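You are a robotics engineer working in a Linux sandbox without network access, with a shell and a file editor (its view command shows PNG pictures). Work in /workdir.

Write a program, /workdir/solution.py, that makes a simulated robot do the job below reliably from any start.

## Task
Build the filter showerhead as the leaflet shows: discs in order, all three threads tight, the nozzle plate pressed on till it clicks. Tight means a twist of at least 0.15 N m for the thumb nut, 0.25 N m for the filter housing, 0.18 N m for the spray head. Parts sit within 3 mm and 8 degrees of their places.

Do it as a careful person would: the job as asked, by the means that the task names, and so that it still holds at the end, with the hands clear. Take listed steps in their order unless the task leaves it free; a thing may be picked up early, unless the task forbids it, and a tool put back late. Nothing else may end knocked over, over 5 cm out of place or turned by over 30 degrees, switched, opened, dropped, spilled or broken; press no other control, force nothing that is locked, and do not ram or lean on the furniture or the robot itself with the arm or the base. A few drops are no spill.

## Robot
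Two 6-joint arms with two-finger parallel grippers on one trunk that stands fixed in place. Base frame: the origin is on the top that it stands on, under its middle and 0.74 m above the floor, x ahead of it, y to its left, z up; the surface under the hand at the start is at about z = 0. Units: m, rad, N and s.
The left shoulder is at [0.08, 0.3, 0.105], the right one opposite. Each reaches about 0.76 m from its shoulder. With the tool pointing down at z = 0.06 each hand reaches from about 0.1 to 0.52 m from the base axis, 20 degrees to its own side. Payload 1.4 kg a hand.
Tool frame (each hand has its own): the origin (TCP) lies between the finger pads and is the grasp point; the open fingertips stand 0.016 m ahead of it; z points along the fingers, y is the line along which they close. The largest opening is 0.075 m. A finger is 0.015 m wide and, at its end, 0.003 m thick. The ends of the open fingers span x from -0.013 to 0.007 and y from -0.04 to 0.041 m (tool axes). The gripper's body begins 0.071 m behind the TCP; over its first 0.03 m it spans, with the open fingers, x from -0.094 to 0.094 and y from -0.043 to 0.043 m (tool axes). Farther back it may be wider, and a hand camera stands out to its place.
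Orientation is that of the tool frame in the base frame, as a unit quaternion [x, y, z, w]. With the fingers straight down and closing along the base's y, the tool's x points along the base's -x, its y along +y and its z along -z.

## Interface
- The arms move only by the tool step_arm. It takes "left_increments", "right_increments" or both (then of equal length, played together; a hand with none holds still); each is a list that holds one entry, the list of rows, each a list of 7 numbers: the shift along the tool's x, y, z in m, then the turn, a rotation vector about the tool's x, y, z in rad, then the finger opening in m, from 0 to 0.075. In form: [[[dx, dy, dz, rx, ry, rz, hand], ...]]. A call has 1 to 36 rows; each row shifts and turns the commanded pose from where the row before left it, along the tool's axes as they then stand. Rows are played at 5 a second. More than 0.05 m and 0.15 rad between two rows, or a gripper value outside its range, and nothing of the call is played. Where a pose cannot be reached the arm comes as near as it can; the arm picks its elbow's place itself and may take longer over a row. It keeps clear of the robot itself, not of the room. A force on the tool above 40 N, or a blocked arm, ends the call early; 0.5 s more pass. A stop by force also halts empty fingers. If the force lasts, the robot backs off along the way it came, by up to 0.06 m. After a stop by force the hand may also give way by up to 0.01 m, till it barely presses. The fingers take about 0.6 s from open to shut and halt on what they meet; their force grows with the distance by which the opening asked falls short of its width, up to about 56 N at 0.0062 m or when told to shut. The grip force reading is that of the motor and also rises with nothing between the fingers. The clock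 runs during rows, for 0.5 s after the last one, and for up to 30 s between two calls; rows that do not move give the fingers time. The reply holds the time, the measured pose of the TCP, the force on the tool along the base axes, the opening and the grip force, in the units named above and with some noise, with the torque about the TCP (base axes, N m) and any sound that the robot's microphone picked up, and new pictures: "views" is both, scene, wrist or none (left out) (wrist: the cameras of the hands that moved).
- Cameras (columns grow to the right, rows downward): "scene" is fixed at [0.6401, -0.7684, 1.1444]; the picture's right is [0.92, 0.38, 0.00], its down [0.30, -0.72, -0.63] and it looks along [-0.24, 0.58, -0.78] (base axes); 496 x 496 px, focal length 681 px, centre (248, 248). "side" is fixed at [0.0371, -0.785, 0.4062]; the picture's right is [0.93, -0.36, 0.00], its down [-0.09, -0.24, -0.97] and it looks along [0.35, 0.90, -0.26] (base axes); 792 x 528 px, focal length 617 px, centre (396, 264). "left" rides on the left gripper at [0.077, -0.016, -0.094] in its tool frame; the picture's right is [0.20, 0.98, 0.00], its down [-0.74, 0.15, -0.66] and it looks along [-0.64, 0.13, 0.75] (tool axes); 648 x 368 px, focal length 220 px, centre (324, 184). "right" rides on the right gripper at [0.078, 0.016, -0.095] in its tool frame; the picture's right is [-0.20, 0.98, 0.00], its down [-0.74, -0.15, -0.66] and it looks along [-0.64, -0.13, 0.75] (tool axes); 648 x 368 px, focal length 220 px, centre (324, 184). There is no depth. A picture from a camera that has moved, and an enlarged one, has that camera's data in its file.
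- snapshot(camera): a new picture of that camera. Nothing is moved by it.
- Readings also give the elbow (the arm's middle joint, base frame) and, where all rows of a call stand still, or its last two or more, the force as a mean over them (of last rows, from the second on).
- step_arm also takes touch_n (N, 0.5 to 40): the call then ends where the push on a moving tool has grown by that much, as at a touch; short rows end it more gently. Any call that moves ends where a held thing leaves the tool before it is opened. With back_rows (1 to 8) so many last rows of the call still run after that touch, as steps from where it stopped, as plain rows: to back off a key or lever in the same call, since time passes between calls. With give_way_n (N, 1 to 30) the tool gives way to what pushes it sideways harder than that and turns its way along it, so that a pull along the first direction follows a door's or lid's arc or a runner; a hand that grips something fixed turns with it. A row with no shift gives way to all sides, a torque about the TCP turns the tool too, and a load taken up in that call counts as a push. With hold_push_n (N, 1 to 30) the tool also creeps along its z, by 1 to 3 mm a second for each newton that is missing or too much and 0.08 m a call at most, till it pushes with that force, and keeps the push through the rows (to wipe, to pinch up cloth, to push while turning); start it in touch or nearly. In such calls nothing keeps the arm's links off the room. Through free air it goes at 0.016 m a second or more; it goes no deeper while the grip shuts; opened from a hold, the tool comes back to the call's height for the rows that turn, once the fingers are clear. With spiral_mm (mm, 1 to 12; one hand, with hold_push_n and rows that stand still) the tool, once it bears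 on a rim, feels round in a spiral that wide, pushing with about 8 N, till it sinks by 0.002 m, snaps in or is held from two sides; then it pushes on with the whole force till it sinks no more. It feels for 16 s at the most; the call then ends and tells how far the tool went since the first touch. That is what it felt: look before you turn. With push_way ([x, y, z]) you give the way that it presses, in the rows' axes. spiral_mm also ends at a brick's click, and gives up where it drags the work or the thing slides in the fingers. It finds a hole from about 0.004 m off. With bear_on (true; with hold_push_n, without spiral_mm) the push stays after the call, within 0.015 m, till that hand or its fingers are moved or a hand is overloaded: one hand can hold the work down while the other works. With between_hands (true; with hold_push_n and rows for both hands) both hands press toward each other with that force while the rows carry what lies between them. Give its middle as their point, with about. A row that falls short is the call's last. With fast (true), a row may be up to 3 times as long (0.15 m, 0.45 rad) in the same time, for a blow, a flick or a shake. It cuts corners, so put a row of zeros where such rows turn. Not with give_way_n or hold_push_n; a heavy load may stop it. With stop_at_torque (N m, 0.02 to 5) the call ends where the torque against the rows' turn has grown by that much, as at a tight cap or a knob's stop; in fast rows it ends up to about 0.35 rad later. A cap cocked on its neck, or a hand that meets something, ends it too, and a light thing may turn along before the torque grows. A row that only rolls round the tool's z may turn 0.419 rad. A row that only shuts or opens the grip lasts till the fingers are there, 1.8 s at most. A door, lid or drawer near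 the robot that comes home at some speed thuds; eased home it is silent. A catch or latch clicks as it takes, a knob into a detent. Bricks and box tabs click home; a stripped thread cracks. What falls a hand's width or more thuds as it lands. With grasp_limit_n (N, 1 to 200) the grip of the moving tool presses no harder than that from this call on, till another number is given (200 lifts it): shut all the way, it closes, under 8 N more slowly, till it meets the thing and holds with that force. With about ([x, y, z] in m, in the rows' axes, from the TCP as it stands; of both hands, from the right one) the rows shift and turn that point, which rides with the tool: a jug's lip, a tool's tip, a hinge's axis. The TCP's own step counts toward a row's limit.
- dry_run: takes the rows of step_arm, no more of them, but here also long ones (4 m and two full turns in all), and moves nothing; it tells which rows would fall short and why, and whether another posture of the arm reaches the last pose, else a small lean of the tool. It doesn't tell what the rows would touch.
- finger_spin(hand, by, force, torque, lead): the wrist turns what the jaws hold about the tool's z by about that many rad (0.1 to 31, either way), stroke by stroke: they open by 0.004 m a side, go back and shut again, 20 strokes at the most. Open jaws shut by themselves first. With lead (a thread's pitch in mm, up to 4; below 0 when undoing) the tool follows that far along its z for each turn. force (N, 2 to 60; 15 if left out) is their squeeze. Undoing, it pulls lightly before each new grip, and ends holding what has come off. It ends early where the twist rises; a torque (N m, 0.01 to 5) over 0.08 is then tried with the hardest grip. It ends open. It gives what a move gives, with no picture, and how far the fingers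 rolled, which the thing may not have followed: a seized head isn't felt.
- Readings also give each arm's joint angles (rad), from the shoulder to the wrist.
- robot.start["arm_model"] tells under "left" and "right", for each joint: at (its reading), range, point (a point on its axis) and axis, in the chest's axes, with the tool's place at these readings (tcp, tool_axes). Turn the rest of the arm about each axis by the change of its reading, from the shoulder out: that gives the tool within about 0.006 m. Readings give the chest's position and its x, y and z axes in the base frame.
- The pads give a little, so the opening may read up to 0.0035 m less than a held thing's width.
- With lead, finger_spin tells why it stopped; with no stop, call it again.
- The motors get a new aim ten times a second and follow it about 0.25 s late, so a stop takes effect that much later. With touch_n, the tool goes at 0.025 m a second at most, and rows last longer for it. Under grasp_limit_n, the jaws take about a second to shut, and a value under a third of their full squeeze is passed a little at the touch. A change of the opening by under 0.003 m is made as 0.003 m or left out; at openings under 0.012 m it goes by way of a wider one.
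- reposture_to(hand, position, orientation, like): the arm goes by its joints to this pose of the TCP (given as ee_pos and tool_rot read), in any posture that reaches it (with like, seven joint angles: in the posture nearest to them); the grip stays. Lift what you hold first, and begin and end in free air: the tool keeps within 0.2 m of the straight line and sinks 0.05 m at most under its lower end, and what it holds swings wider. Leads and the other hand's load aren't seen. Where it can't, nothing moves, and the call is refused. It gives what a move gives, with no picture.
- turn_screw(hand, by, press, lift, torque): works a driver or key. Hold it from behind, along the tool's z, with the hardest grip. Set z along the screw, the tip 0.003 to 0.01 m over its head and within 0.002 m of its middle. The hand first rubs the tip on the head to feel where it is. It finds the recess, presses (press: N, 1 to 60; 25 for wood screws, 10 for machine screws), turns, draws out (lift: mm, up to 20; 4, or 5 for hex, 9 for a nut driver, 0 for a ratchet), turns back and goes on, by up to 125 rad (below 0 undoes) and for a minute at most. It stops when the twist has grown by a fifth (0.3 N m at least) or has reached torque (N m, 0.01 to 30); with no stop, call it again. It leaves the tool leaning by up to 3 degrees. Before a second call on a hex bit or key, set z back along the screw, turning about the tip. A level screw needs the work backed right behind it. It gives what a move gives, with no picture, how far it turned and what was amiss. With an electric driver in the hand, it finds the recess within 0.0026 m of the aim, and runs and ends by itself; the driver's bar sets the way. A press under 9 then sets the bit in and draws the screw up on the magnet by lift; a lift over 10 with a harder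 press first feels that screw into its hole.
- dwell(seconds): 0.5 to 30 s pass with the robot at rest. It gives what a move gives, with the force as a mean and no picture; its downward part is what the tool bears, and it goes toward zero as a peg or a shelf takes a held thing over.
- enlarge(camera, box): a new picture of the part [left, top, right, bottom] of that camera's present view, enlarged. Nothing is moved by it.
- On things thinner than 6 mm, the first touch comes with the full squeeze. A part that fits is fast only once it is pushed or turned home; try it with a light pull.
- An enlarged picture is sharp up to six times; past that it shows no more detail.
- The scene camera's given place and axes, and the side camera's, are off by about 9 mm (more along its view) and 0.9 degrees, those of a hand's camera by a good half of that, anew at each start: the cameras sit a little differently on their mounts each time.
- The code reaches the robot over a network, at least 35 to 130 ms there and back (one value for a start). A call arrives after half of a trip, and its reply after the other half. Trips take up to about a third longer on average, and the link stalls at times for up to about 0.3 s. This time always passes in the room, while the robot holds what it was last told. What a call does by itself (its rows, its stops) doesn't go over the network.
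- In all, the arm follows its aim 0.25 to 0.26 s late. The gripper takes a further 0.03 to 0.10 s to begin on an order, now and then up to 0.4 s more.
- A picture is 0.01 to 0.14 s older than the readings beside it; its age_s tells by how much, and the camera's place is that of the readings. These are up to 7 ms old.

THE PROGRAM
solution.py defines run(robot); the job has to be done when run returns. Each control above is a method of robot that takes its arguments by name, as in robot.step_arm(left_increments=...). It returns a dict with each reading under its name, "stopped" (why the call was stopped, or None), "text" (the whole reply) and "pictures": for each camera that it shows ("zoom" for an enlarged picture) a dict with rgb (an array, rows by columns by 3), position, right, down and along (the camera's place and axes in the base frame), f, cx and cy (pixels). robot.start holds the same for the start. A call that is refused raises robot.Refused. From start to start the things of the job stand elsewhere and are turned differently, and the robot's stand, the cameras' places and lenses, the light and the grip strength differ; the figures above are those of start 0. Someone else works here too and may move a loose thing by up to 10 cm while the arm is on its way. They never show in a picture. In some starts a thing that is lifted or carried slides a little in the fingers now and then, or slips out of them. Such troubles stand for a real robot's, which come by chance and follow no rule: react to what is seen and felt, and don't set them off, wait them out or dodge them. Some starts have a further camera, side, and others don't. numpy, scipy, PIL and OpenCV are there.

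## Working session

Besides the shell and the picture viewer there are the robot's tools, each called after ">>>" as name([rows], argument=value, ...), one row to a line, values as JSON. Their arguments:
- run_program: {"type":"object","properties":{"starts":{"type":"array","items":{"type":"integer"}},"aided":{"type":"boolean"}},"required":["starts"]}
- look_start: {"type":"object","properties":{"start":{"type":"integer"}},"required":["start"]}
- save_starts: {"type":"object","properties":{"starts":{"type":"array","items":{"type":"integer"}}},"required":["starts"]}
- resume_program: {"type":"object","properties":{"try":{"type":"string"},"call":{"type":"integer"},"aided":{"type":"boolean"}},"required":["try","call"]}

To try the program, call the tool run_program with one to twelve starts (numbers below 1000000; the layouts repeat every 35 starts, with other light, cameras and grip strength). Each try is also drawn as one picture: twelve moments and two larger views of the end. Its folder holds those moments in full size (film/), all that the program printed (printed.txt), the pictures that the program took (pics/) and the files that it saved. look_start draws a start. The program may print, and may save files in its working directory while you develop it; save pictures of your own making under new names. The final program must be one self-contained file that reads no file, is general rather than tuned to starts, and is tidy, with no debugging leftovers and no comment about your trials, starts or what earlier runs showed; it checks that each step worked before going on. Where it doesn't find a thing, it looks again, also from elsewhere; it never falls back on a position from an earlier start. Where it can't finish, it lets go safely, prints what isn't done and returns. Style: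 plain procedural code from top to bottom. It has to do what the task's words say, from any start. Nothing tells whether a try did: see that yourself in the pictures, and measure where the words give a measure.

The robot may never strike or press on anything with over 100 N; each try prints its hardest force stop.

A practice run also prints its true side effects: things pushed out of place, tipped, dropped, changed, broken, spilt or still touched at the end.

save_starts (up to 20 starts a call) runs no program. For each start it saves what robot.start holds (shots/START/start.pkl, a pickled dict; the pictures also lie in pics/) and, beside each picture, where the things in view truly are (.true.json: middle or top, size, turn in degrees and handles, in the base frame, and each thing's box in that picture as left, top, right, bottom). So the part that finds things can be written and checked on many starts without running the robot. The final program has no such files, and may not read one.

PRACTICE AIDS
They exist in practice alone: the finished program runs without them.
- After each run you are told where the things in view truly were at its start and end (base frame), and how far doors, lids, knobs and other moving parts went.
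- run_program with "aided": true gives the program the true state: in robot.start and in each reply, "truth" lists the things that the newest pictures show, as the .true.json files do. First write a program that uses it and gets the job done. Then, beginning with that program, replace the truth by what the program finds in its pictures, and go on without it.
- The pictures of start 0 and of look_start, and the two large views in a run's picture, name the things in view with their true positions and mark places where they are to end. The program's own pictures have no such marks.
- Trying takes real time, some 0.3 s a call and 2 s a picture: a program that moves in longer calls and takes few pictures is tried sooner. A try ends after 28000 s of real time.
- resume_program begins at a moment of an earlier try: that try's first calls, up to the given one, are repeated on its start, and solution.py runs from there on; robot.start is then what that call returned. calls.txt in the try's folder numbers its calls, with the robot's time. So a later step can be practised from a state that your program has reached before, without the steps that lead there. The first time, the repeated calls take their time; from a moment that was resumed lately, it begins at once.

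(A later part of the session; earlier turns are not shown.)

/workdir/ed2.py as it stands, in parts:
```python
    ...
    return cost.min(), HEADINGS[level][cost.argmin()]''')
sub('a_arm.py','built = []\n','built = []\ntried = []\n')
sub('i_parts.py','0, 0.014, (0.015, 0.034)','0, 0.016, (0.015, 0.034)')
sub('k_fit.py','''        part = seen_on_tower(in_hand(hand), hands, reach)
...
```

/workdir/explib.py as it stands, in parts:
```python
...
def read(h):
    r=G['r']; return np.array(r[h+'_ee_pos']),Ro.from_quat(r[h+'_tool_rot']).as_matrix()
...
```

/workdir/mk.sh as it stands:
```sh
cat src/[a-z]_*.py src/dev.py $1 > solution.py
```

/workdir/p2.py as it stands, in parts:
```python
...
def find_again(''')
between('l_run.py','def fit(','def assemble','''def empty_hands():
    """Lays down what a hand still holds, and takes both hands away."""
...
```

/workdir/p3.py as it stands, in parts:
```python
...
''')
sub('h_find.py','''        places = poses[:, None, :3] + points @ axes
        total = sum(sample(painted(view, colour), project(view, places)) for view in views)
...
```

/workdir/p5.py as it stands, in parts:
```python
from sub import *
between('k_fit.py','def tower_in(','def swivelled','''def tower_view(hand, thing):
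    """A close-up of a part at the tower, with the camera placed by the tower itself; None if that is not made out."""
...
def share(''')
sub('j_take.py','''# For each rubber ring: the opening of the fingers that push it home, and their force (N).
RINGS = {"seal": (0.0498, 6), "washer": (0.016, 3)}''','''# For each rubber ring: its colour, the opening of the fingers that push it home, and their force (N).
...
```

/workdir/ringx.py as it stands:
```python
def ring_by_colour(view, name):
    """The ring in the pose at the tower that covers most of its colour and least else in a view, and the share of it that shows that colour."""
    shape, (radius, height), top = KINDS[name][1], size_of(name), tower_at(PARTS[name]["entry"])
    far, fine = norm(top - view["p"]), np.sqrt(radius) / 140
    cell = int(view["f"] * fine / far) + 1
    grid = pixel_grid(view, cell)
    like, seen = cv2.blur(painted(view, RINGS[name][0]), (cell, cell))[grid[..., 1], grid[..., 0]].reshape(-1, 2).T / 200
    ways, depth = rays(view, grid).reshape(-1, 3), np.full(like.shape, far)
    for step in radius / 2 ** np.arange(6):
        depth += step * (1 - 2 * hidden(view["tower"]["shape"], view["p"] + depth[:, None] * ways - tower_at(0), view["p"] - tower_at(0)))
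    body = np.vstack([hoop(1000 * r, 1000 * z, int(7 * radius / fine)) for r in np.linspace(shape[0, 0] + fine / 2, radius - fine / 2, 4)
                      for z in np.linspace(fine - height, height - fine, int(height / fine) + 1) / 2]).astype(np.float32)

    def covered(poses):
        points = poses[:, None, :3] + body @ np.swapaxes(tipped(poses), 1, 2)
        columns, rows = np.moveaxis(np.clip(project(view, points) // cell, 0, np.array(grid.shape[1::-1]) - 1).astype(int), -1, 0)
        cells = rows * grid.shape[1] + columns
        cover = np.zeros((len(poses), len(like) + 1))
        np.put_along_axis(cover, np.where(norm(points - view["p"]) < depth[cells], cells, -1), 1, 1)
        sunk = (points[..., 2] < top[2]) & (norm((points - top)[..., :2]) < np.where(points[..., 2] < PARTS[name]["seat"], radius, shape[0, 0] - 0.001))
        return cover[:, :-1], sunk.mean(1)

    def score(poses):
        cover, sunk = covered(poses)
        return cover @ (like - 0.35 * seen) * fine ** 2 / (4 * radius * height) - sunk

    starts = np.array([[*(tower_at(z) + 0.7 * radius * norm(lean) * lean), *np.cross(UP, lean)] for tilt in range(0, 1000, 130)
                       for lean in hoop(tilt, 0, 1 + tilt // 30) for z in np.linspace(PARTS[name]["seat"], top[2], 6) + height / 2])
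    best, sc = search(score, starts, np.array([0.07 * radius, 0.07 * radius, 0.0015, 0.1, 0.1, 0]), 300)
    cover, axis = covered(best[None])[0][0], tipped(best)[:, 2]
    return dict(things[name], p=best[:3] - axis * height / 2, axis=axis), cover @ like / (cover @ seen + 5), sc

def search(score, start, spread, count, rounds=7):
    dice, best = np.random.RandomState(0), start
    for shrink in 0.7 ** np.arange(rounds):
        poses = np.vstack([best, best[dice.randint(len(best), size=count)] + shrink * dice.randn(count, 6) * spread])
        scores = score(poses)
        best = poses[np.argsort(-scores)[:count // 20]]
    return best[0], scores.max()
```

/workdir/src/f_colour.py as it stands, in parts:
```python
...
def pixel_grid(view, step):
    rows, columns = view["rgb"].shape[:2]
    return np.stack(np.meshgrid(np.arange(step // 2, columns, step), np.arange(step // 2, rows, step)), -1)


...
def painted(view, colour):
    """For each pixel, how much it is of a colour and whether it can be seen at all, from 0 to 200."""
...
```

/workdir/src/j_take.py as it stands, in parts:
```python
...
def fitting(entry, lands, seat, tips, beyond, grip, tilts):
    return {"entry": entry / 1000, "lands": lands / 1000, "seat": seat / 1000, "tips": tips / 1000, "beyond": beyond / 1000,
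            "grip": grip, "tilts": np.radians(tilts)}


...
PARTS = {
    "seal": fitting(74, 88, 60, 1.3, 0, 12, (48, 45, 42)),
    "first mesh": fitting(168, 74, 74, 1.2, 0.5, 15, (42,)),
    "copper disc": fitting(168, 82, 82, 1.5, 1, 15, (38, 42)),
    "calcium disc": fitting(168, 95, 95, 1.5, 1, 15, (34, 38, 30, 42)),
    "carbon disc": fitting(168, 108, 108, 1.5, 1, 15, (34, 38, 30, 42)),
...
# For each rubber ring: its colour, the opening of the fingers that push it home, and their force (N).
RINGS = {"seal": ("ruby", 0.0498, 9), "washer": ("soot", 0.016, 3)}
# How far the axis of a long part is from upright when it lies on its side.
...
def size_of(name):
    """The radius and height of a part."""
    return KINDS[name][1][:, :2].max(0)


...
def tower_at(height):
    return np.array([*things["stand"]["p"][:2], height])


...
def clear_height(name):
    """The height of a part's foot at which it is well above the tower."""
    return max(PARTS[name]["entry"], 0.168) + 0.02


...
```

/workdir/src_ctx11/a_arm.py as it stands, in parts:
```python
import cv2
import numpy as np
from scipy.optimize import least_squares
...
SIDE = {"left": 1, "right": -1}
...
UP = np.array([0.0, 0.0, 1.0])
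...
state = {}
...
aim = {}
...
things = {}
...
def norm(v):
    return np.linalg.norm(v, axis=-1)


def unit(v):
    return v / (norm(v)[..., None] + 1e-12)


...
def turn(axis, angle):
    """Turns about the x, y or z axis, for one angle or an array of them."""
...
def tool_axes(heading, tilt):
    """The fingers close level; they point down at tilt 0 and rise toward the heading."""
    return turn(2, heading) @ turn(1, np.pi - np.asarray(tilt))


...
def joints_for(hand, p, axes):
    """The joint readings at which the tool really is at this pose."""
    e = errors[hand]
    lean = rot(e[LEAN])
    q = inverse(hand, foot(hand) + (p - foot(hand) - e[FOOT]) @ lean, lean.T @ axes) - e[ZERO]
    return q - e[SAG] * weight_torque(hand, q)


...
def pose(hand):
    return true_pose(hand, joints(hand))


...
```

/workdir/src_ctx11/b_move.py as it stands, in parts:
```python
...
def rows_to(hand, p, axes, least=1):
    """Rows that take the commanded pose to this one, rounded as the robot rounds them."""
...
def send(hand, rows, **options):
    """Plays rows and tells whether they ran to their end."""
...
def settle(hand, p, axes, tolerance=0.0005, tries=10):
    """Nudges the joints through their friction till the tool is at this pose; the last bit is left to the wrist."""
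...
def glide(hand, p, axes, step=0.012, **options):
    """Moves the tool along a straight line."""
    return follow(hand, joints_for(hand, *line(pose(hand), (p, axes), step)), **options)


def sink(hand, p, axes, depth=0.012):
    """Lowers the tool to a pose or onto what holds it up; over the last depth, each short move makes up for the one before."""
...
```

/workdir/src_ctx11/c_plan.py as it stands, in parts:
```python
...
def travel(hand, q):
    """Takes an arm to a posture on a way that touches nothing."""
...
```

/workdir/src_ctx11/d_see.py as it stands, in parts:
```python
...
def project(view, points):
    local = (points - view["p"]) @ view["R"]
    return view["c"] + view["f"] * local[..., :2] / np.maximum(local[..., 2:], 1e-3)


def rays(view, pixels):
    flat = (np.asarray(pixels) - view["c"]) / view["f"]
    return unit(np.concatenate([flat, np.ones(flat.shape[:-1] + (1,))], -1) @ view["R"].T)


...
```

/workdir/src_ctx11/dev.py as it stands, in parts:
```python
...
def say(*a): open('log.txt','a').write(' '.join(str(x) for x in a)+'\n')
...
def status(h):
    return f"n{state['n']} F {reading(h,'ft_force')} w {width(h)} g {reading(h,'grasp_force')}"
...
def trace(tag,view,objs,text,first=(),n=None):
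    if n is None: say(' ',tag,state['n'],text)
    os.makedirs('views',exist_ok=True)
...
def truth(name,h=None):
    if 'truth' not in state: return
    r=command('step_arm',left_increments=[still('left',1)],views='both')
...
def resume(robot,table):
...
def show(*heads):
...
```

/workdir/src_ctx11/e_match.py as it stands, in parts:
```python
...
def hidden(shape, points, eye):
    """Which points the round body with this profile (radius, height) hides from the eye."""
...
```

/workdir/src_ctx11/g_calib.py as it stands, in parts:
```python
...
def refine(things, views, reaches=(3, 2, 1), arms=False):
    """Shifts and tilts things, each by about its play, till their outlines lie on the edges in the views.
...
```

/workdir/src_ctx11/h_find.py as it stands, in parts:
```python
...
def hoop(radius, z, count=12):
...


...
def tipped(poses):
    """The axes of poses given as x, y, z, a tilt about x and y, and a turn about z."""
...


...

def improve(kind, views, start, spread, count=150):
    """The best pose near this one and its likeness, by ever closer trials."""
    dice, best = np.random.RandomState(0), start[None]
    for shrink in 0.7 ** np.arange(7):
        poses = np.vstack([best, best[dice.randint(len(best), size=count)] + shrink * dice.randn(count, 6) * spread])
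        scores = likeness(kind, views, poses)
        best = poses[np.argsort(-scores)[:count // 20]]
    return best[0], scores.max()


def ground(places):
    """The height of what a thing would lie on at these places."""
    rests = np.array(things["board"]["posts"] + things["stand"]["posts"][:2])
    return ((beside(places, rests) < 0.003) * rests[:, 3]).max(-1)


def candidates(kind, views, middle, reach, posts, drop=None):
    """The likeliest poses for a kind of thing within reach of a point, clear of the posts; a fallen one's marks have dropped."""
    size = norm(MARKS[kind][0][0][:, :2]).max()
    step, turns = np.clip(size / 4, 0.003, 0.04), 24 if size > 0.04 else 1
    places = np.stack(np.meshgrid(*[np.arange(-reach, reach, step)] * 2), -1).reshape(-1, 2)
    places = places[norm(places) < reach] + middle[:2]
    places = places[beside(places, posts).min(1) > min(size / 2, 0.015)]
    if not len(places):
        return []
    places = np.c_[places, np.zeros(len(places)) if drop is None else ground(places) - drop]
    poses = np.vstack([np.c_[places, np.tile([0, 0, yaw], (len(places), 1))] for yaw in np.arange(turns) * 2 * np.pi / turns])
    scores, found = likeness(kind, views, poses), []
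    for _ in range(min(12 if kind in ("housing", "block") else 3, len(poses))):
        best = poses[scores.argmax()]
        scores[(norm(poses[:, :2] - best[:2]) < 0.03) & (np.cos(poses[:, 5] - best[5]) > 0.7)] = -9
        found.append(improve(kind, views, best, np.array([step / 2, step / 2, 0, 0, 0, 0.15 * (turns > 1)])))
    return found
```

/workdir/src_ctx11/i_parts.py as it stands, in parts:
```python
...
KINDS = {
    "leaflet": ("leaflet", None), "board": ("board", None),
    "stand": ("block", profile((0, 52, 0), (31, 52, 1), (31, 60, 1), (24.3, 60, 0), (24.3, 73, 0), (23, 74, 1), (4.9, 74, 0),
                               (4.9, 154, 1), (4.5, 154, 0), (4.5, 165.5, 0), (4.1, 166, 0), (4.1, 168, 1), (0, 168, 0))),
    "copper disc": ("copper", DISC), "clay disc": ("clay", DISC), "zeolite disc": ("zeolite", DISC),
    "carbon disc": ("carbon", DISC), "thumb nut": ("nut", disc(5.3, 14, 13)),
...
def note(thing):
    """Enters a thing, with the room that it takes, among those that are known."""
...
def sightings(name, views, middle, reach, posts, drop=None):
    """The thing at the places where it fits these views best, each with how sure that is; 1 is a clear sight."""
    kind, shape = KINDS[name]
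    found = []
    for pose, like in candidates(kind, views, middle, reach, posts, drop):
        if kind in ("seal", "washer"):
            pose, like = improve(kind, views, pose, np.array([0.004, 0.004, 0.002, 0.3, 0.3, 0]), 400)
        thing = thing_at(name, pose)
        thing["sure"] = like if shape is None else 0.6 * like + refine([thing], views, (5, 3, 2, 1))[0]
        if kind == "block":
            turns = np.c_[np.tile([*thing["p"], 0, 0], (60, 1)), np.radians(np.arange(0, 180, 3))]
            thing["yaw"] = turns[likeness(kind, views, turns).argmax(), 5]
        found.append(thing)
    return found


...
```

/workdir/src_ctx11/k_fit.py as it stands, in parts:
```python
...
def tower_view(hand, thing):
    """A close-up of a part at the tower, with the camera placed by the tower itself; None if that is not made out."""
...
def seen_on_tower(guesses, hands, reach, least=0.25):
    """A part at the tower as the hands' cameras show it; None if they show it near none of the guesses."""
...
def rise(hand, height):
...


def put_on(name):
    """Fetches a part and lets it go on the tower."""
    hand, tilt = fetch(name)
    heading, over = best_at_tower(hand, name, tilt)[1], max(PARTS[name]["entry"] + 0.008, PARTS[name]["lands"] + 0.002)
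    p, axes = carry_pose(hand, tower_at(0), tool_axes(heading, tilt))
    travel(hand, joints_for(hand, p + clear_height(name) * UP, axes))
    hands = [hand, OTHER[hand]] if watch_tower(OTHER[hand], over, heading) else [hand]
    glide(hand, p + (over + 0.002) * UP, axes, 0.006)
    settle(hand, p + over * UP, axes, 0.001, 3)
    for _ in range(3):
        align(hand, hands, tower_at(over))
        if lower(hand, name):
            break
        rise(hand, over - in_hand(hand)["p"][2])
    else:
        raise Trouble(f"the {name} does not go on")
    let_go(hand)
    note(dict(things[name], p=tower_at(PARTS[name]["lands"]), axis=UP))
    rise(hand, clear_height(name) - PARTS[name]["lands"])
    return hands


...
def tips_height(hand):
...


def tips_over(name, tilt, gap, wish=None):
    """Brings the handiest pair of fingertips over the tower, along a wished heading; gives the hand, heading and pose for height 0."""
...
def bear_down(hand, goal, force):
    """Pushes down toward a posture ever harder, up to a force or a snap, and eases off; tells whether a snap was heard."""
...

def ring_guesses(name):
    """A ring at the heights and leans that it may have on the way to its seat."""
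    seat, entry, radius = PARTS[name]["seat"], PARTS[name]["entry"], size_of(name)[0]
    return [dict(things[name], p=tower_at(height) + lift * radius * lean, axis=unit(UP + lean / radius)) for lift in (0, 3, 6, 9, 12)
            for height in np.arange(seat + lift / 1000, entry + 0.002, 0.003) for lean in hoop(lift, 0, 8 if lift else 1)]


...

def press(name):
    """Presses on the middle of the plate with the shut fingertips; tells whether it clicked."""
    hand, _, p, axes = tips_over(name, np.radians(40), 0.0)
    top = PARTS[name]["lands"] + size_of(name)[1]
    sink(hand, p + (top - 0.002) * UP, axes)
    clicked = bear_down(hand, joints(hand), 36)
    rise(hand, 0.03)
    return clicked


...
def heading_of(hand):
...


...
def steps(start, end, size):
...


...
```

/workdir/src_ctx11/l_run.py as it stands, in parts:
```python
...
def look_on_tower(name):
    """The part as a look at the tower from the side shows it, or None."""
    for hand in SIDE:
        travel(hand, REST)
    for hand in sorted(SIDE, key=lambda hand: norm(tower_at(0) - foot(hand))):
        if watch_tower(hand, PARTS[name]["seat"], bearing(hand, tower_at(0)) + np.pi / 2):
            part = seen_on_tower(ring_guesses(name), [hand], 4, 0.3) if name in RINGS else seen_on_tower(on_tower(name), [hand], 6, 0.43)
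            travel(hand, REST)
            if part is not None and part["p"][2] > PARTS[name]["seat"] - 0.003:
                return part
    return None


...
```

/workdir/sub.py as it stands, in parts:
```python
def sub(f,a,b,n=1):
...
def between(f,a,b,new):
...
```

View /workdir/m.png

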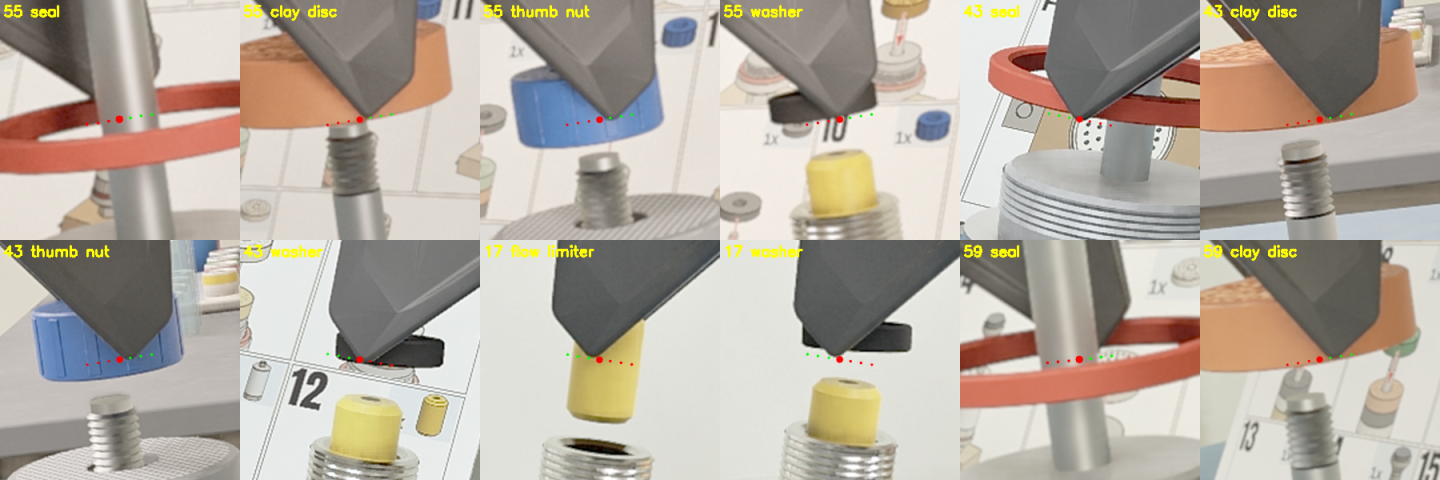

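```bash
cd /workdir && cat > ed.py <<'E'
from sub import *
between('h_find.py','def improve(','def ground(','''def improve(score, best, spread, count=150):
    """The pose near these that scores best, and its score, by ever closer trials."""
    dice = np.random.RandomState(0)
    for shrink in 0.7 ** np.arange(7):
        poses = np.vstack([best, best[dice.randint(len(best), size=count)] + shrink * dice.randn(count, 6) * spread])
        scores = score(poses)
        best = poses[np.argsort(-scores)[:count // 20]]
    return best[0], scores.max()


''')
sub('h_find.py','improve(kind, views, best, np.array([step / 2, step / 2, 0, 0, 0, 0.15 * (turns > 1)]))','improve(partial(likeness, kind, views), best[None], [step / 2, step / 2, 0, 0, 0, 0.15 * (turns > 1)])')
sub('i_parts.py','improve(kind, views, pose, np.array([0.004, 0.004, 0.002, 0.3, 0.3, 0]), 400)','improve(partial(likeness, kind, views), pose[None], [0.004, 0.004, 0.002, 0.3, 0.3, 0], 400)')
sub('a_arm.py','import cv2\n','from functools import partial\n\nimport cv2\n')
sub('j_take.py','("ruby", 0.0498, 9), "washer": ("soot", 0.016, 3)','("ruby", 0.0515, 9), "washer": ("soot", 0.0152, 3)')
sub('j_take.py','fitting(74, 88, 60,','fitting(74, 79, 60,')
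sub('k_fit.py','''    """Fetches a part and lets it go on the tower."""''','''    """Fetches a part and lets it go on the tower; the hand that holds the seal by its wall leans away from the rod."""''')
sub('k_fit.py','''tool_axes(heading, tilt))
    travel(hand, joints_for(hand, p + clear''','''tool_axes(heading, tilt), turn(2, heading) @ turn(0, -0.1 * (name == "seal")) @ UP)
    travel(hand, joints_for(hand, p + clear''')
between('k_fit.py','def ring_guesses(','def press(','''def ring_by_colour(view, name):
    """The pose of a ring's middle at the tower that covers most of its colour in a view, and the share of it that shows that colour."""
    inner, (outer, height), seat, top = KINDS[name][1][0, 0], size_of(name), PARTS[name]["seat"], tower_at(PARTS[name]["entry"])
    far, fine = norm(top - view["p"]), np.sqrt(outer) / 140
    cell = int(view["f"] * fine / far) + 1
    grid = pixel_grid(view, cell)
    like, seen = cv2.blur(painted(view, RINGS[name][0]), (cell, cell))[grid[..., 1], grid[..., 0]].reshape(-1, 2).T / 200
    ways, depth, eye = rays(view, grid).reshape(-1, 3), np.full(like.shape, far), view["p"] - tower_at(0)
    for step in outer / 2 ** np.arange(6):
        depth += step * (1 - 2 * hidden(things["stand"]["shape"], eye + depth[:, None] * ways, eye))
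    body = np.vstack([hoop(1000 * r, 500 * z, int(7 * outer / fine)) for r in np.linspace(inner + fine / 2, outer - fine / 2, 4)
                      for z in np.linspace(fine - height, height - fine, int(height / fine) + 1)])

    def covered(poses):
        points = poses[:, None, :3] + body @ np.swapaxes(tipped(poses), 1, 2)
        cells = np.clip(project(view, points) // cell, 0, np.array(grid.shape[1::-1]) - 1).astype(int) @ [1, grid.shape[1]]
        cover = np.zeros((len(poses), len(like) + 1))
        np.put_along_axis(cover, np.where(norm(points - view["p"]) < depth[cells], cells, -1), 1, 1)
        buried = (points[..., 2] < top[2]) & (norm((points - top)[..., :2]) < np.where(points[..., 2] < seat, outer, inner - 0.001))
        return cover[:, :-1], buried.mean(1)

    def score(poses):
        parts = map(covered, np.array_split(poses, len(poses) // 100))
        return np.concatenate([cover @ (like - 0.35 * seen) * fine ** 2 / (4 * outer * height) - buried for cover, buried in parts])

    starts = [[*(tower_at(z + height / 2) + 0.7 * outer * norm(lean) * lean), *np.cross(UP, lean)]
              for tilt in range(0, 1000, 130) for lean in hoop(tilt, 0, 1 + tilt // 30) for z in np.linspace(seat, top[2], 6)]
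    best = improve(score, np.array(starts), [0.07 * outer, 0.07 * outer, 0.0015, 0.1, 0.1, 0], 300)[0]
    cover = covered(best[None])[0][0]
    return best, cover @ like / (cover @ seen + 5)


def ring_on_tower(hand, name):
    """A ring as a hand's camera shows it on the tower, and how far its highest side is over its seat; None if it is not there."""
    view = tower_view(hand, dict(things[name], p=tower_at(PARTS[name]["entry"])))
    middle, sure = ring_by_colour(view, name) if view else (None, 0)
    if view and sure < 0.55: trace("ring", view, [things["stand"]], f"{sure:.2f}")  # dev
    if sure < 0.55:
        return None
    axis, (outer, height) = tipped(middle)[:, 2], size_of(name)
    ring = dict(things[name], p=middle[:3] - axis * height / 2, axis=axis, play=(0.001, 0.001, 0.03))
    refine([ring], [view], (1.5, 1, 0.7))
    trace("ring", view, [things["stand"], ring], f"{hand[0]} {np.degrees(heading_of(hand)):.0f} {sure:.2f} high {(ring['p'][2] + outer * norm(ring['axis'][:2]) - PARTS[name]['seat']) * 1000:.1f} {np.round((ring['p'] - tower_at(0))[:2] * 1000, 1)} {np.round(np.degrees(ring['axis'])[:2])}")  # dev
    return dict(ring, high=ring["p"][2] + outer * norm(ring["axis"][:2]) - PARTS[name]["seat"])


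def hover(hand, name, p, axes):
    """Holds the fingertips over a ring on the tower, and gives the ring as it is seen from there."""
    settle(hand, p + (PARTS[name]["entry"] + 0.008 + size_of(name)[0] / 2) * UP, axes, 0.0007, 3)
    return ring_on_tower(hand, name)


def high_edge(ring, axes):
    """The way along the closing line to a ring's high side, and how far out that way and how high its inner top edge lies there."""
    out = axes[:, 1] * (1 if ring["axis"] @ axes[:, 1] < 0 else -1)
    edge = ring["p"] + size_of(ring["name"])[1] * ring["axis"] + ring["shape"][0, 0] * unit(out - (out @ ring["axis"]) * ring["axis"])
    return out, (edge - tower_at(0)) @ out, edge[2]


def hook(hand, ring, p, axes):
    """Reaches into a ring that hangs on the tower's top with one fingertip, and draws its high side out over the edge."""
    name, (out, far, high) = ring["name"], high_edge(ring, axes)
    level, half = PARTS[name]["entry"] + 0.001, RINGS[name][1] / 2
    start = max(far - 0.004 - (high - level) / 2, 0.0065 if name == "seal" else -0.01)
    settle(hand, p + (start - half) * out + (high + 0.004) * UP, axes, 0.0007, 3)
    sink(hand, p + (start - half) * out + level * UP, axes, 0.02)
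    for far in steps(start, ring["shape"][0, 0] - 0.003, 0.002):
        send(hand, rows_to(hand, aim[hand][0] + np.clip(far - half - (pose(hand)[0] - p) @ out, 0, 0.002) * out, aim[hand][1]))
    say("  hooked", round(start * 1000, 1), round(((pose(hand)[0] - p) @ out + half) * 1000, 1), round(tips_height(hand) * 1000, 1), status(hand))  # dev
    glide(hand, pose(hand)[0] - 0.003 * out, axes)


def push_home(hand, ring, p, axes, force):
    """Pushes a ring down with a fingertip on each side; one starts on its high side, and leads that past the tower's top."""
    name, (out, far, high) = ring["name"], high_edge(ring, axes)
    level = PARTS[name]["entry"] + 0.001
    inward = max(RINGS[name][1] / 2 - far - 0.0005, 0) * (high > level + 0.001)
    for part in np.linspace(1, 0, 1 + int(inward / 0.001)) * (inward > 0.001):
        sink(hand, p - part * inward * out + (level + part * (high - 0.001 - level)) * UP, axes)
    if not inward:
        settle(hand, p + (level + 0.001) * UP, axes, 0.0004, 3)
    sink(hand, p + (PARTS[name]["seat"] + size_of(name)[1] - 0.001) * UP, axes, 0.03)
    say("  combed", round(tips_height(hand) * 1000, 1), round(inward * 1000, 1), np.round((pose(hand)[0] - p) @ turn(2, heading_of(hand)) * 1000, 1)[:2])  # dev
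    bear_down(hand, joints_for(hand, p + (PARTS[name]["seat"] + size_of(name)[1]) * UP, axes), force)


def comb(name):
    """Works a ring down, each time at its highest side; tells whether it is then seen in its seat."""
    (_, gap, force), depth = RINGS[name], PARTS[name]["entry"] - PARTS[name]["seat"]
    wish, hooks, pushes, unseen, home = None, 0, 0, 0, False
    for count in range(12):
        hand, heading, p, axes = tips_over(name, np.radians(50), gap, wish)
        ring = hover(hand, name, p, axes)
        if ring and (count or norm(ring["axis"][:2]) < 1.1 * abs(ring["axis"] @ axes[:, 1]) + 0.03):
            middle = p + (state["askew", hand] @ axes[:, 1]) * axes[:, 1]
            hooks = (hooks + 1) * (ring["high"] > depth - 0.001 + 0.002 * hooks)
            if hooks:
                hook(hand, ring, middle, axes)
            else:
                ahead = turn(2, heading)[:, 0]
                push_home(hand, ring, middle - (0.001 + np.clip(0.06 * ring["axis"] @ ahead, -0.003, 0.003)) * ahead, axes, force + 3 * (pushes // 3))
                pushes += 1
            ring = hover(hand, name, p, axes)
        rise(hand, clear_height(name) - tips_height(hand))
        unseen, wish = (unseen + 1) * (ring is None), heading + 1.2
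        if ring and norm(ring["axis"][:2]) > 0.03:
            wish = np.arctan2(ring["axis"][1], ring["axis"][0]) + np.pi / 2
        home = ring is not None and ring["high"] < min(0.001 + 0.0005 * pushes, 0.003)
        if home or unseen > 2:
            break
    return home


''')
sub('l_run.py','seen_on_tower(ring_guesses(name), [hand], 4, 0.3)','ring_on_tower(hand, name)')
E
python3 ed.py; grep "== check" runs/069_start17/log.txt runs/072_start{45,68,55}/log.txt | head -9 | cut -c1-90; grep -nE "^ *(8[3-9]|9[0-9]|10[01])\b" runs/072_start55/calls.txt | cut -c1-90 | tail -9; sed -n '341,347p' runs/069_start17/calls.txt | cut -c1-90
```

```text
runs/069_start17/log.txt:== checkpoint survey call 57 t 135.0 cpu 71 MB 451 wall 73194
runs/069_start17/log.txt:== checkpoint housing call 260 t 518.9 cpu 78 MB 451 wall 73486
runs/069_start17/log.txt:== checkpoint flow limiter call 307 t 574.1 cpu 80 MB 451 wall 73
runs/069_start17/log.txt:== checkpoint washer call 387 t 680.5 cpu 90 MB 451 wall 73591
runs/072_start45/log.txt:== checkpoint survey call 56 t 129.5 cpu 82 MB 481 wall 76783
runs/072_start45/log.txt:== checkpoint stopped call 230 t 649.0 cpu 214 MB 520 wall 77217
runs/072_start68/log.txt:== checkpoint survey call 56 t 132.8 cpu 78 MB 468 wall 76780
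runs/072_start68/log.txt:== checkpoint stopped call 223 t 586.0 cpu 177 MB 524 wall 77153
runs/072_start55/log.txt:== checkpoint survey call 56 t 131.8 cpu 82 MB 466 wall 76773
93:93 211.1 s step_arm
94:94 214.3 s step_arm
95:95 216.7 s step_arm
96:96 217.9 s step_arm
97:97 219.1 s step_arm
98:98 225.1 s step_arm
99:99 226.4 s step_arm
100:100 227.8 s step_arm
101:101 227.9 s enlarge
341 624.0 s step_arm
342 626.9 s step_arm
343 628.1 s step_arm
344 629.7 s step_arm
345 631.1 s step_arm
346 632.5 s step_arm
347 632.6 s enlarge
```

```bash
cd /workdir && cat > mkres.py <<'E'
import sys
# usage: mkres.py run:call:ck ... -> res.py with table
T={}
for a in sys.argv[1:]:
    r,c,ck=a.split(':'); T[f'{r}/ck_{ck}.pkl']=float(open(f'runs/{r}/calls.txt').read().split('\n')[int(c)-1].split()[1])
open('res.py','w').write(f'RES={T}\n'); print(T)
E
python3 mkres.py 072_start45:92:survey 072_start68:102:survey 072_start55:101:survey 069_start17:347:flow_limiter
cat > e60.py <<'E'
def run(robot):
    path=resume(robot,RES); name='washer' if 'limiter' in path else 'seal'
    note(dict(things[name],p=tower_at(PARTS[name]['seat']),axis=UP))
    h=min(SIDE,key=lambda h:norm(pose(h)[0]-tower_at(0.1))); rise(h,clear_height(name)-tips_height(h))
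    print(comb(name)); truth(name)
    show('ring','hooked','combed','pushed','TRUE','STOP')
E
sh mk.sh "res.py e60.py"; python3 -c "import solution"
```

```text
{'072_start45/ck_survey.pkl': 224.5, '072_start68/ck_survey.pkl': 227.2, '072_start55/ck_survey.pkl': 227.9, '069_start17/ck_flow_limiter.pkl': 632.6}
```

>>> resume_program(try="072_start45", call=92, aided=true)

```text
start 45: the program ran to its end; ended at 674 s after 378 calls; force stops 0; side effects: none; picture: runs/073_start45/film.png
truly, at the start (base frame, m): housing seal middle [0.124, -0.004, 0.02], turned -135.0 degrees; mesh screen middle [0.393, 0.046, 0.004], turned -169.0 degrees; copper filter disc middle [0.545, 0.311, 0.007], turned -61.0 degrees; calcium filter disc middle [0.381, 0.14, 0.007], turned 137.0 degrees; carbon filter disc middle [0.311, 0.348, 0.007], turned -86.0 degrees; clay filter disc middle [0.276, 0.18, 0.007], turned 57.0 degrees; zeolite filter disc middle [0.245, 0.305, 0.007], turned 122.0 degrees; mesh screen middle [0.629, 0.184, 0.004], turned -158.0 degrees; flow limiter middle [0.183, 0.203, 0.01], turned -71.0 degrees; rubber washer middle [0.078, -0.049, 0.02], turned -135.0 degrees; thumb nut middle [0.437, 0.165, 0.007], turned -60.0 degrees; filter housing middle [0.298, -0.256, 0.029], turned 57.0 degrees; spray head middle [0.297, -0.091, 0.031], turned -119.0 degrees; nozzle plate middle [0.112, 0.153, 0.007], turned 135.0 degrees; leaflet middle [0.669, 0.012, 0.133], turned -135.0 degrees
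truly, at the end (base frame, m): housing seal middle [0.289, 0.063, 0.063], turned 154.0 degrees; mesh screen middle [0.393, 0.046, 0.004], turned -169.0 degrees; copper filter disc middle [0.545, 0.311, 0.007], turned -61.0 degrees; calcium filter disc middle [0.381, 0.14, 0.007], turned 137.0 degrees; carbon filter disc middle [0.311, 0.348, 0.007], turned -86.0 degrees; clay filter disc middle [0.276, 0.18, 0.007], turned 57.0 degrees; zeolite filter disc middle [0.245, 0.305, 0.007], turned 122.0 degrees; mesh screen middle [0.629, 0.184, 0.004], turned -158.0 degrees; flow limiter middle [0.183, 0.203, 0.01], turned -71.0 degrees; rubber washer middle [0.078, -0.049, 0.02], turned -135.0 degrees; thumb nut middle [0.437, 0.165, 0.007], turned -60.0 degrees; filter housing middle [0.298, -0.256, 0.029], turned 57.0 degrees; spray head middle [0.297, -0.091, 0.031], turned -119.0 degrees; nozzle plate middle [0.112, 0.153, 0.007], turned 135.0 degrees; leaflet middle [0.669, 0.012, 0.133], turned -135.0 degrees
True
  ring 66 r 60 0.91 high 23.6 [-5.7  7.9] [-17.  26.]
  hooked 6.5 15.5 75.3 n85 F [-2.  -0.3  2.5] w 0.0502 g 0.1
  ring 89 r 60 0.93 high 16.6 [-2.3  1. ] [-13.  10.]
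  ring 96 r 53 0.95 high 16.7 [-2.2  1.2] [-14.   9.]
  hooked 13.4 17.9 75.5 n115 F [ 0.2 -0.3  2.3] w 0.0502 g 0.1
  ring 119 r 54 0.94 high 12.9 [-0.7  0. ] [-9.  9.]
  ring 126 r 48 0.93 high 13.0 [-0.9 -0.1] [-9.  9.]
  combed 73.4 2.6 [3.8 0.1]
  pushed 9 [71.4, 69.1, 67.4] n168 F [-0.3  1.7  9.4] w 0.0509 g 4.0
  ring 171 r 48 0.94 high 12.9 [-0.9 -0.1] [-9.  9.]
  ring 179 r 48 0.94 high 12.9 [-0.9 -0.1] [-9.  9.]
  combed 74.4 2.5 [ 0.1 -0.3]
  pushed 9 [72.4, 70.0, 68.3] n223 F [-1.3 -0.7 11.7] w 0.051 g 4.4
  ring 227 r 48 0.93 high 13.0 [-0.9 -0.1] [-9.  9.]
  ring 233 r 48 0.95 high 12.9 [-0.8  0. ] [-9.  9.]
  combed 74.1 2.5 [-0.4  0.2]
  pushed 9 [73.0, 71.8, 70.7] n273 F [-3.2 -4.8 16.4] w 0.0503 g 0.0
  ring 277 r 48 0.94 high 12.8 [-0.8 -0. ] [-9.  9.]
  ring 283 r 48 0.94 high 13.0 [-0.9 -0.1] [-9.  9.]
  hooked 17.7 19.8 75.3 n294 F [-1.9  0.1  2.4] w 0.0502 g 0.0
  ring 298 r 48 0.94 high 13.0 [-1.  -0.1] [-9.  9.]
  ring 305 r 48 0.94 high 12.9 [-0.8 -0. ] [-9.  9.]
  combed 78.2 2.5 [2.8 0.9]
  pushed 12 [75.7, 67.7, 64.6, 62.6] n348 F [ 0.   1.1 11.8] w 0.0503 g 0.7
  ring 352 r 48 0.94 high 6.3 [-1.2 -0.5] [4. 5.]
  ring 358 r 126 0.95 high 6.7 [-0.9 -1. ] [4. 5.]
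  combed 68.1 0 [ 0.  -0.3]
  pushed 12 [66.9, 65.1, 64.4, 63.8] n393 F [ 0.1  2.  12. ] w 0.05 g 0.1
  ring 396 r 126 0.94 high 3.6 [-0.7 -1.6] [-0.  3.]
  ring 402 r 6 0.95 high 3.4 [-1.6 -0.6] [-1.  3.]
  combed 69.4 0.0 [1.9 1.9]
  pushed 12 [66.3, 65.1, 63.4, 61.6] n427 F [ 0.6  0.4 14. ] w 0.0503 g 0.1
  ring 432 r 6 0.96 high 0.7 [-1.8 -0.5] [-0.  0.]
  TRUE seal [289  63  63] tilt 0 yaw 154.0 size [0.059, 0.059, 0.005]
```

>>> resume_program(try="072_start55", call=101, aided=true)

```text
start 55: the program ran to its end; ended at 627 s after 346 calls; force stops 0; side effects: none; picture: runs/074_start55/film.png
truly, at the start (base frame, m): housing seal middle [0.34, -0.215, 0.02], turned -90.0 degrees; mesh screen middle [0.508, 0.066, 0.004], turned 161.0 degrees; copper filter disc middle [0.478, 0.172, 0.007], turned 124.0 degrees; calcium filter disc middle [0.419, 0.343, 0.007], turned 155.0 degrees; carbon filter disc middle [0.27, -0.051, 0.007], turned 85.0 degrees; clay filter disc middle [0.177, -0.003, 0.007], turned 30.0 degrees; zeolite filter disc middle [0.524, 0.245, 0.007], turned 6.0 degrees; mesh screen middle [0.525, -0.083, 0.004], turned 160.0 degrees; flow limiter middle [0.323, -0.033, 0.01], turned 84.0 degrees; rubber washer middle [0.34, -0.276, 0.016], turned -94.0 degrees; thumb nut middle [0.349, 0.224, 0.007], turned 51.0 degrees; filter housing middle [0.542, -0.355, 0.029], turned 5.0 degrees; spray head middle [0.233, -0.327, 0.031], turned -155.0 degrees; nozzle plate middle [0.65, -0.147, 0.007], turned -84.0 degrees; leaflet middle [0.699, 0.148, 0.133], turned -93.0 degrees
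truly, at the end (base frame, m): housing seal middle [0.409, -0.05, 0.064], turned -70.0 degrees; mesh screen middle [0.508, 0.066, 0.004], turned 161.0 degrees; copper filter disc middle [0.478, 0.172, 0.007], turned 124.0 degrees; calcium filter disc middle [0.419, 0.343, 0.007], turned 155.0 degrees; carbon filter disc middle [0.27, -0.051, 0.007], turned 85.0 degrees; clay filter disc middle [0.177, -0.003, 0.007], turned 30.0 degrees; zeolite filter disc middle [0.524, 0.245, 0.007], turned 6.0 degrees; mesh screen middle [0.525, -0.083, 0.004], turned 160.0 degrees; flow limiter middle [0.323, -0.033, 0.01], turned 84.0 degrees; rubber washer middle [0.34, -0.276, 0.016], turned -94.0 degrees; thumb nut middle [0.349, 0.224, 0.007], turned 51.0 degrees; filter housing middle [0.542, -0.355, 0.029], turned 5.0 degrees; spray head middle [0.233, -0.327, 0.031], turned -155.0 degrees; nozzle plate middle [0.65, -0.147, 0.007], turned -84.0 degrees; leaflet middle [0.699, 0.148, 0.133], turned -93.0 degrees
True
  ring 65 l -49 0.91 high 10.6 [-0.7  0. ] [2. 1.]
  combed 74.7 0 [0.8 0.7]
  pushed 9 [73.1, 68.2, 61.3] n91 F [ 0.4  0.3 11.3] w 0.0528 g 2.4
  ring 95 l -49 0.95 high 10.8 [-0.7  0.2] [ -5. -10.]
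  ring 101 l -24 0.94 high 10.9 [-0.5  0.1] [ -5. -10.]
  combed 68.4 0.0 [ 1.9 -0.6]
  pushed 9 [66.6, 63.7, 61.8] n138 F [-0.5  0.7  9.6] w 0.0528 g 2.3
  ring 142 l -24 0.95 high 11.6 [-0.4 -0.2] [ -4. -11.]
  ring 149 l -18 0.94 high 11.5 [-0.5 -0.1] [ -3. -11.]
  combed 65.4 0.0 [ 2.3 -0.8]
  pushed 9 [65.0, 63.2, 61.7] n193 F [0.2 0.5 9.8] w 0.0528 g 0.3
  ring 197 l -18 0.93 high 11.6 [-0.3 -0.2] [ -3. -11.]
  ring 203 l -18 0.93 high 11.6 [-0.5 -0.1] [ -3. -11.]
  combed 65.4 0.0 [ 1.3 -0.2]
  pushed 12 [64.6, 63.5, 61.6, 60.0] n245 F [ 0.7  1.6 11.3] w 0.0528 g 0.4
  ring 248 l -18 0.93 high 12.1 [-0.9 -0.1] [ -3. -11.]
  ring 254 l -18 0.94 high 11.7 [-0.4 -0.2] [ -3. -11.]
  combed 65.4 0.0 [ 2.1 -0.6]
  pushed 12 [64.9, 63.2, 61.7, 60.0] n304 F [ 1.2  0.8 14.2] w 0.0528 g 0.6
  ring 308 l -18 0.94 high 11.9 [-0.8 -0.1] [ -3. -12.]
  ring 314 l -11 0.95 high 11.9 [-0.6 -0.1] [ -3. -12.]
  combed 66.5 0.0 [0.6 0.4]
  pushed 12 [65.4, 63.5, 61.6, 60.3] n353 F [ 0.   0.5 12.9] w 0.0528 g 0.1
  ring 357 l -12 0.94 high 12.0 [-0.5 -0.2] [ -3. -12.]
  ring 363 l -18 0.93 high 12.0 [-0.7 -0.2] [ -3. -12.]
  combed 77.5 0.0 [ 2.  -1.5]
  pushed 15 [74.5, 64.8, 62.1, 61.1, 58.5] n395 F [ 0.  -0.6 14.6] w 0.0528 g 2.3
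  ring 400 l -18 0.95 high 2.3 [-1.3 -0.1] [ 0. -2.]
  TRUE seal [409 -50  64] tilt 2 yaw -70.0 size [0.059, 0.059, 0.005]
```

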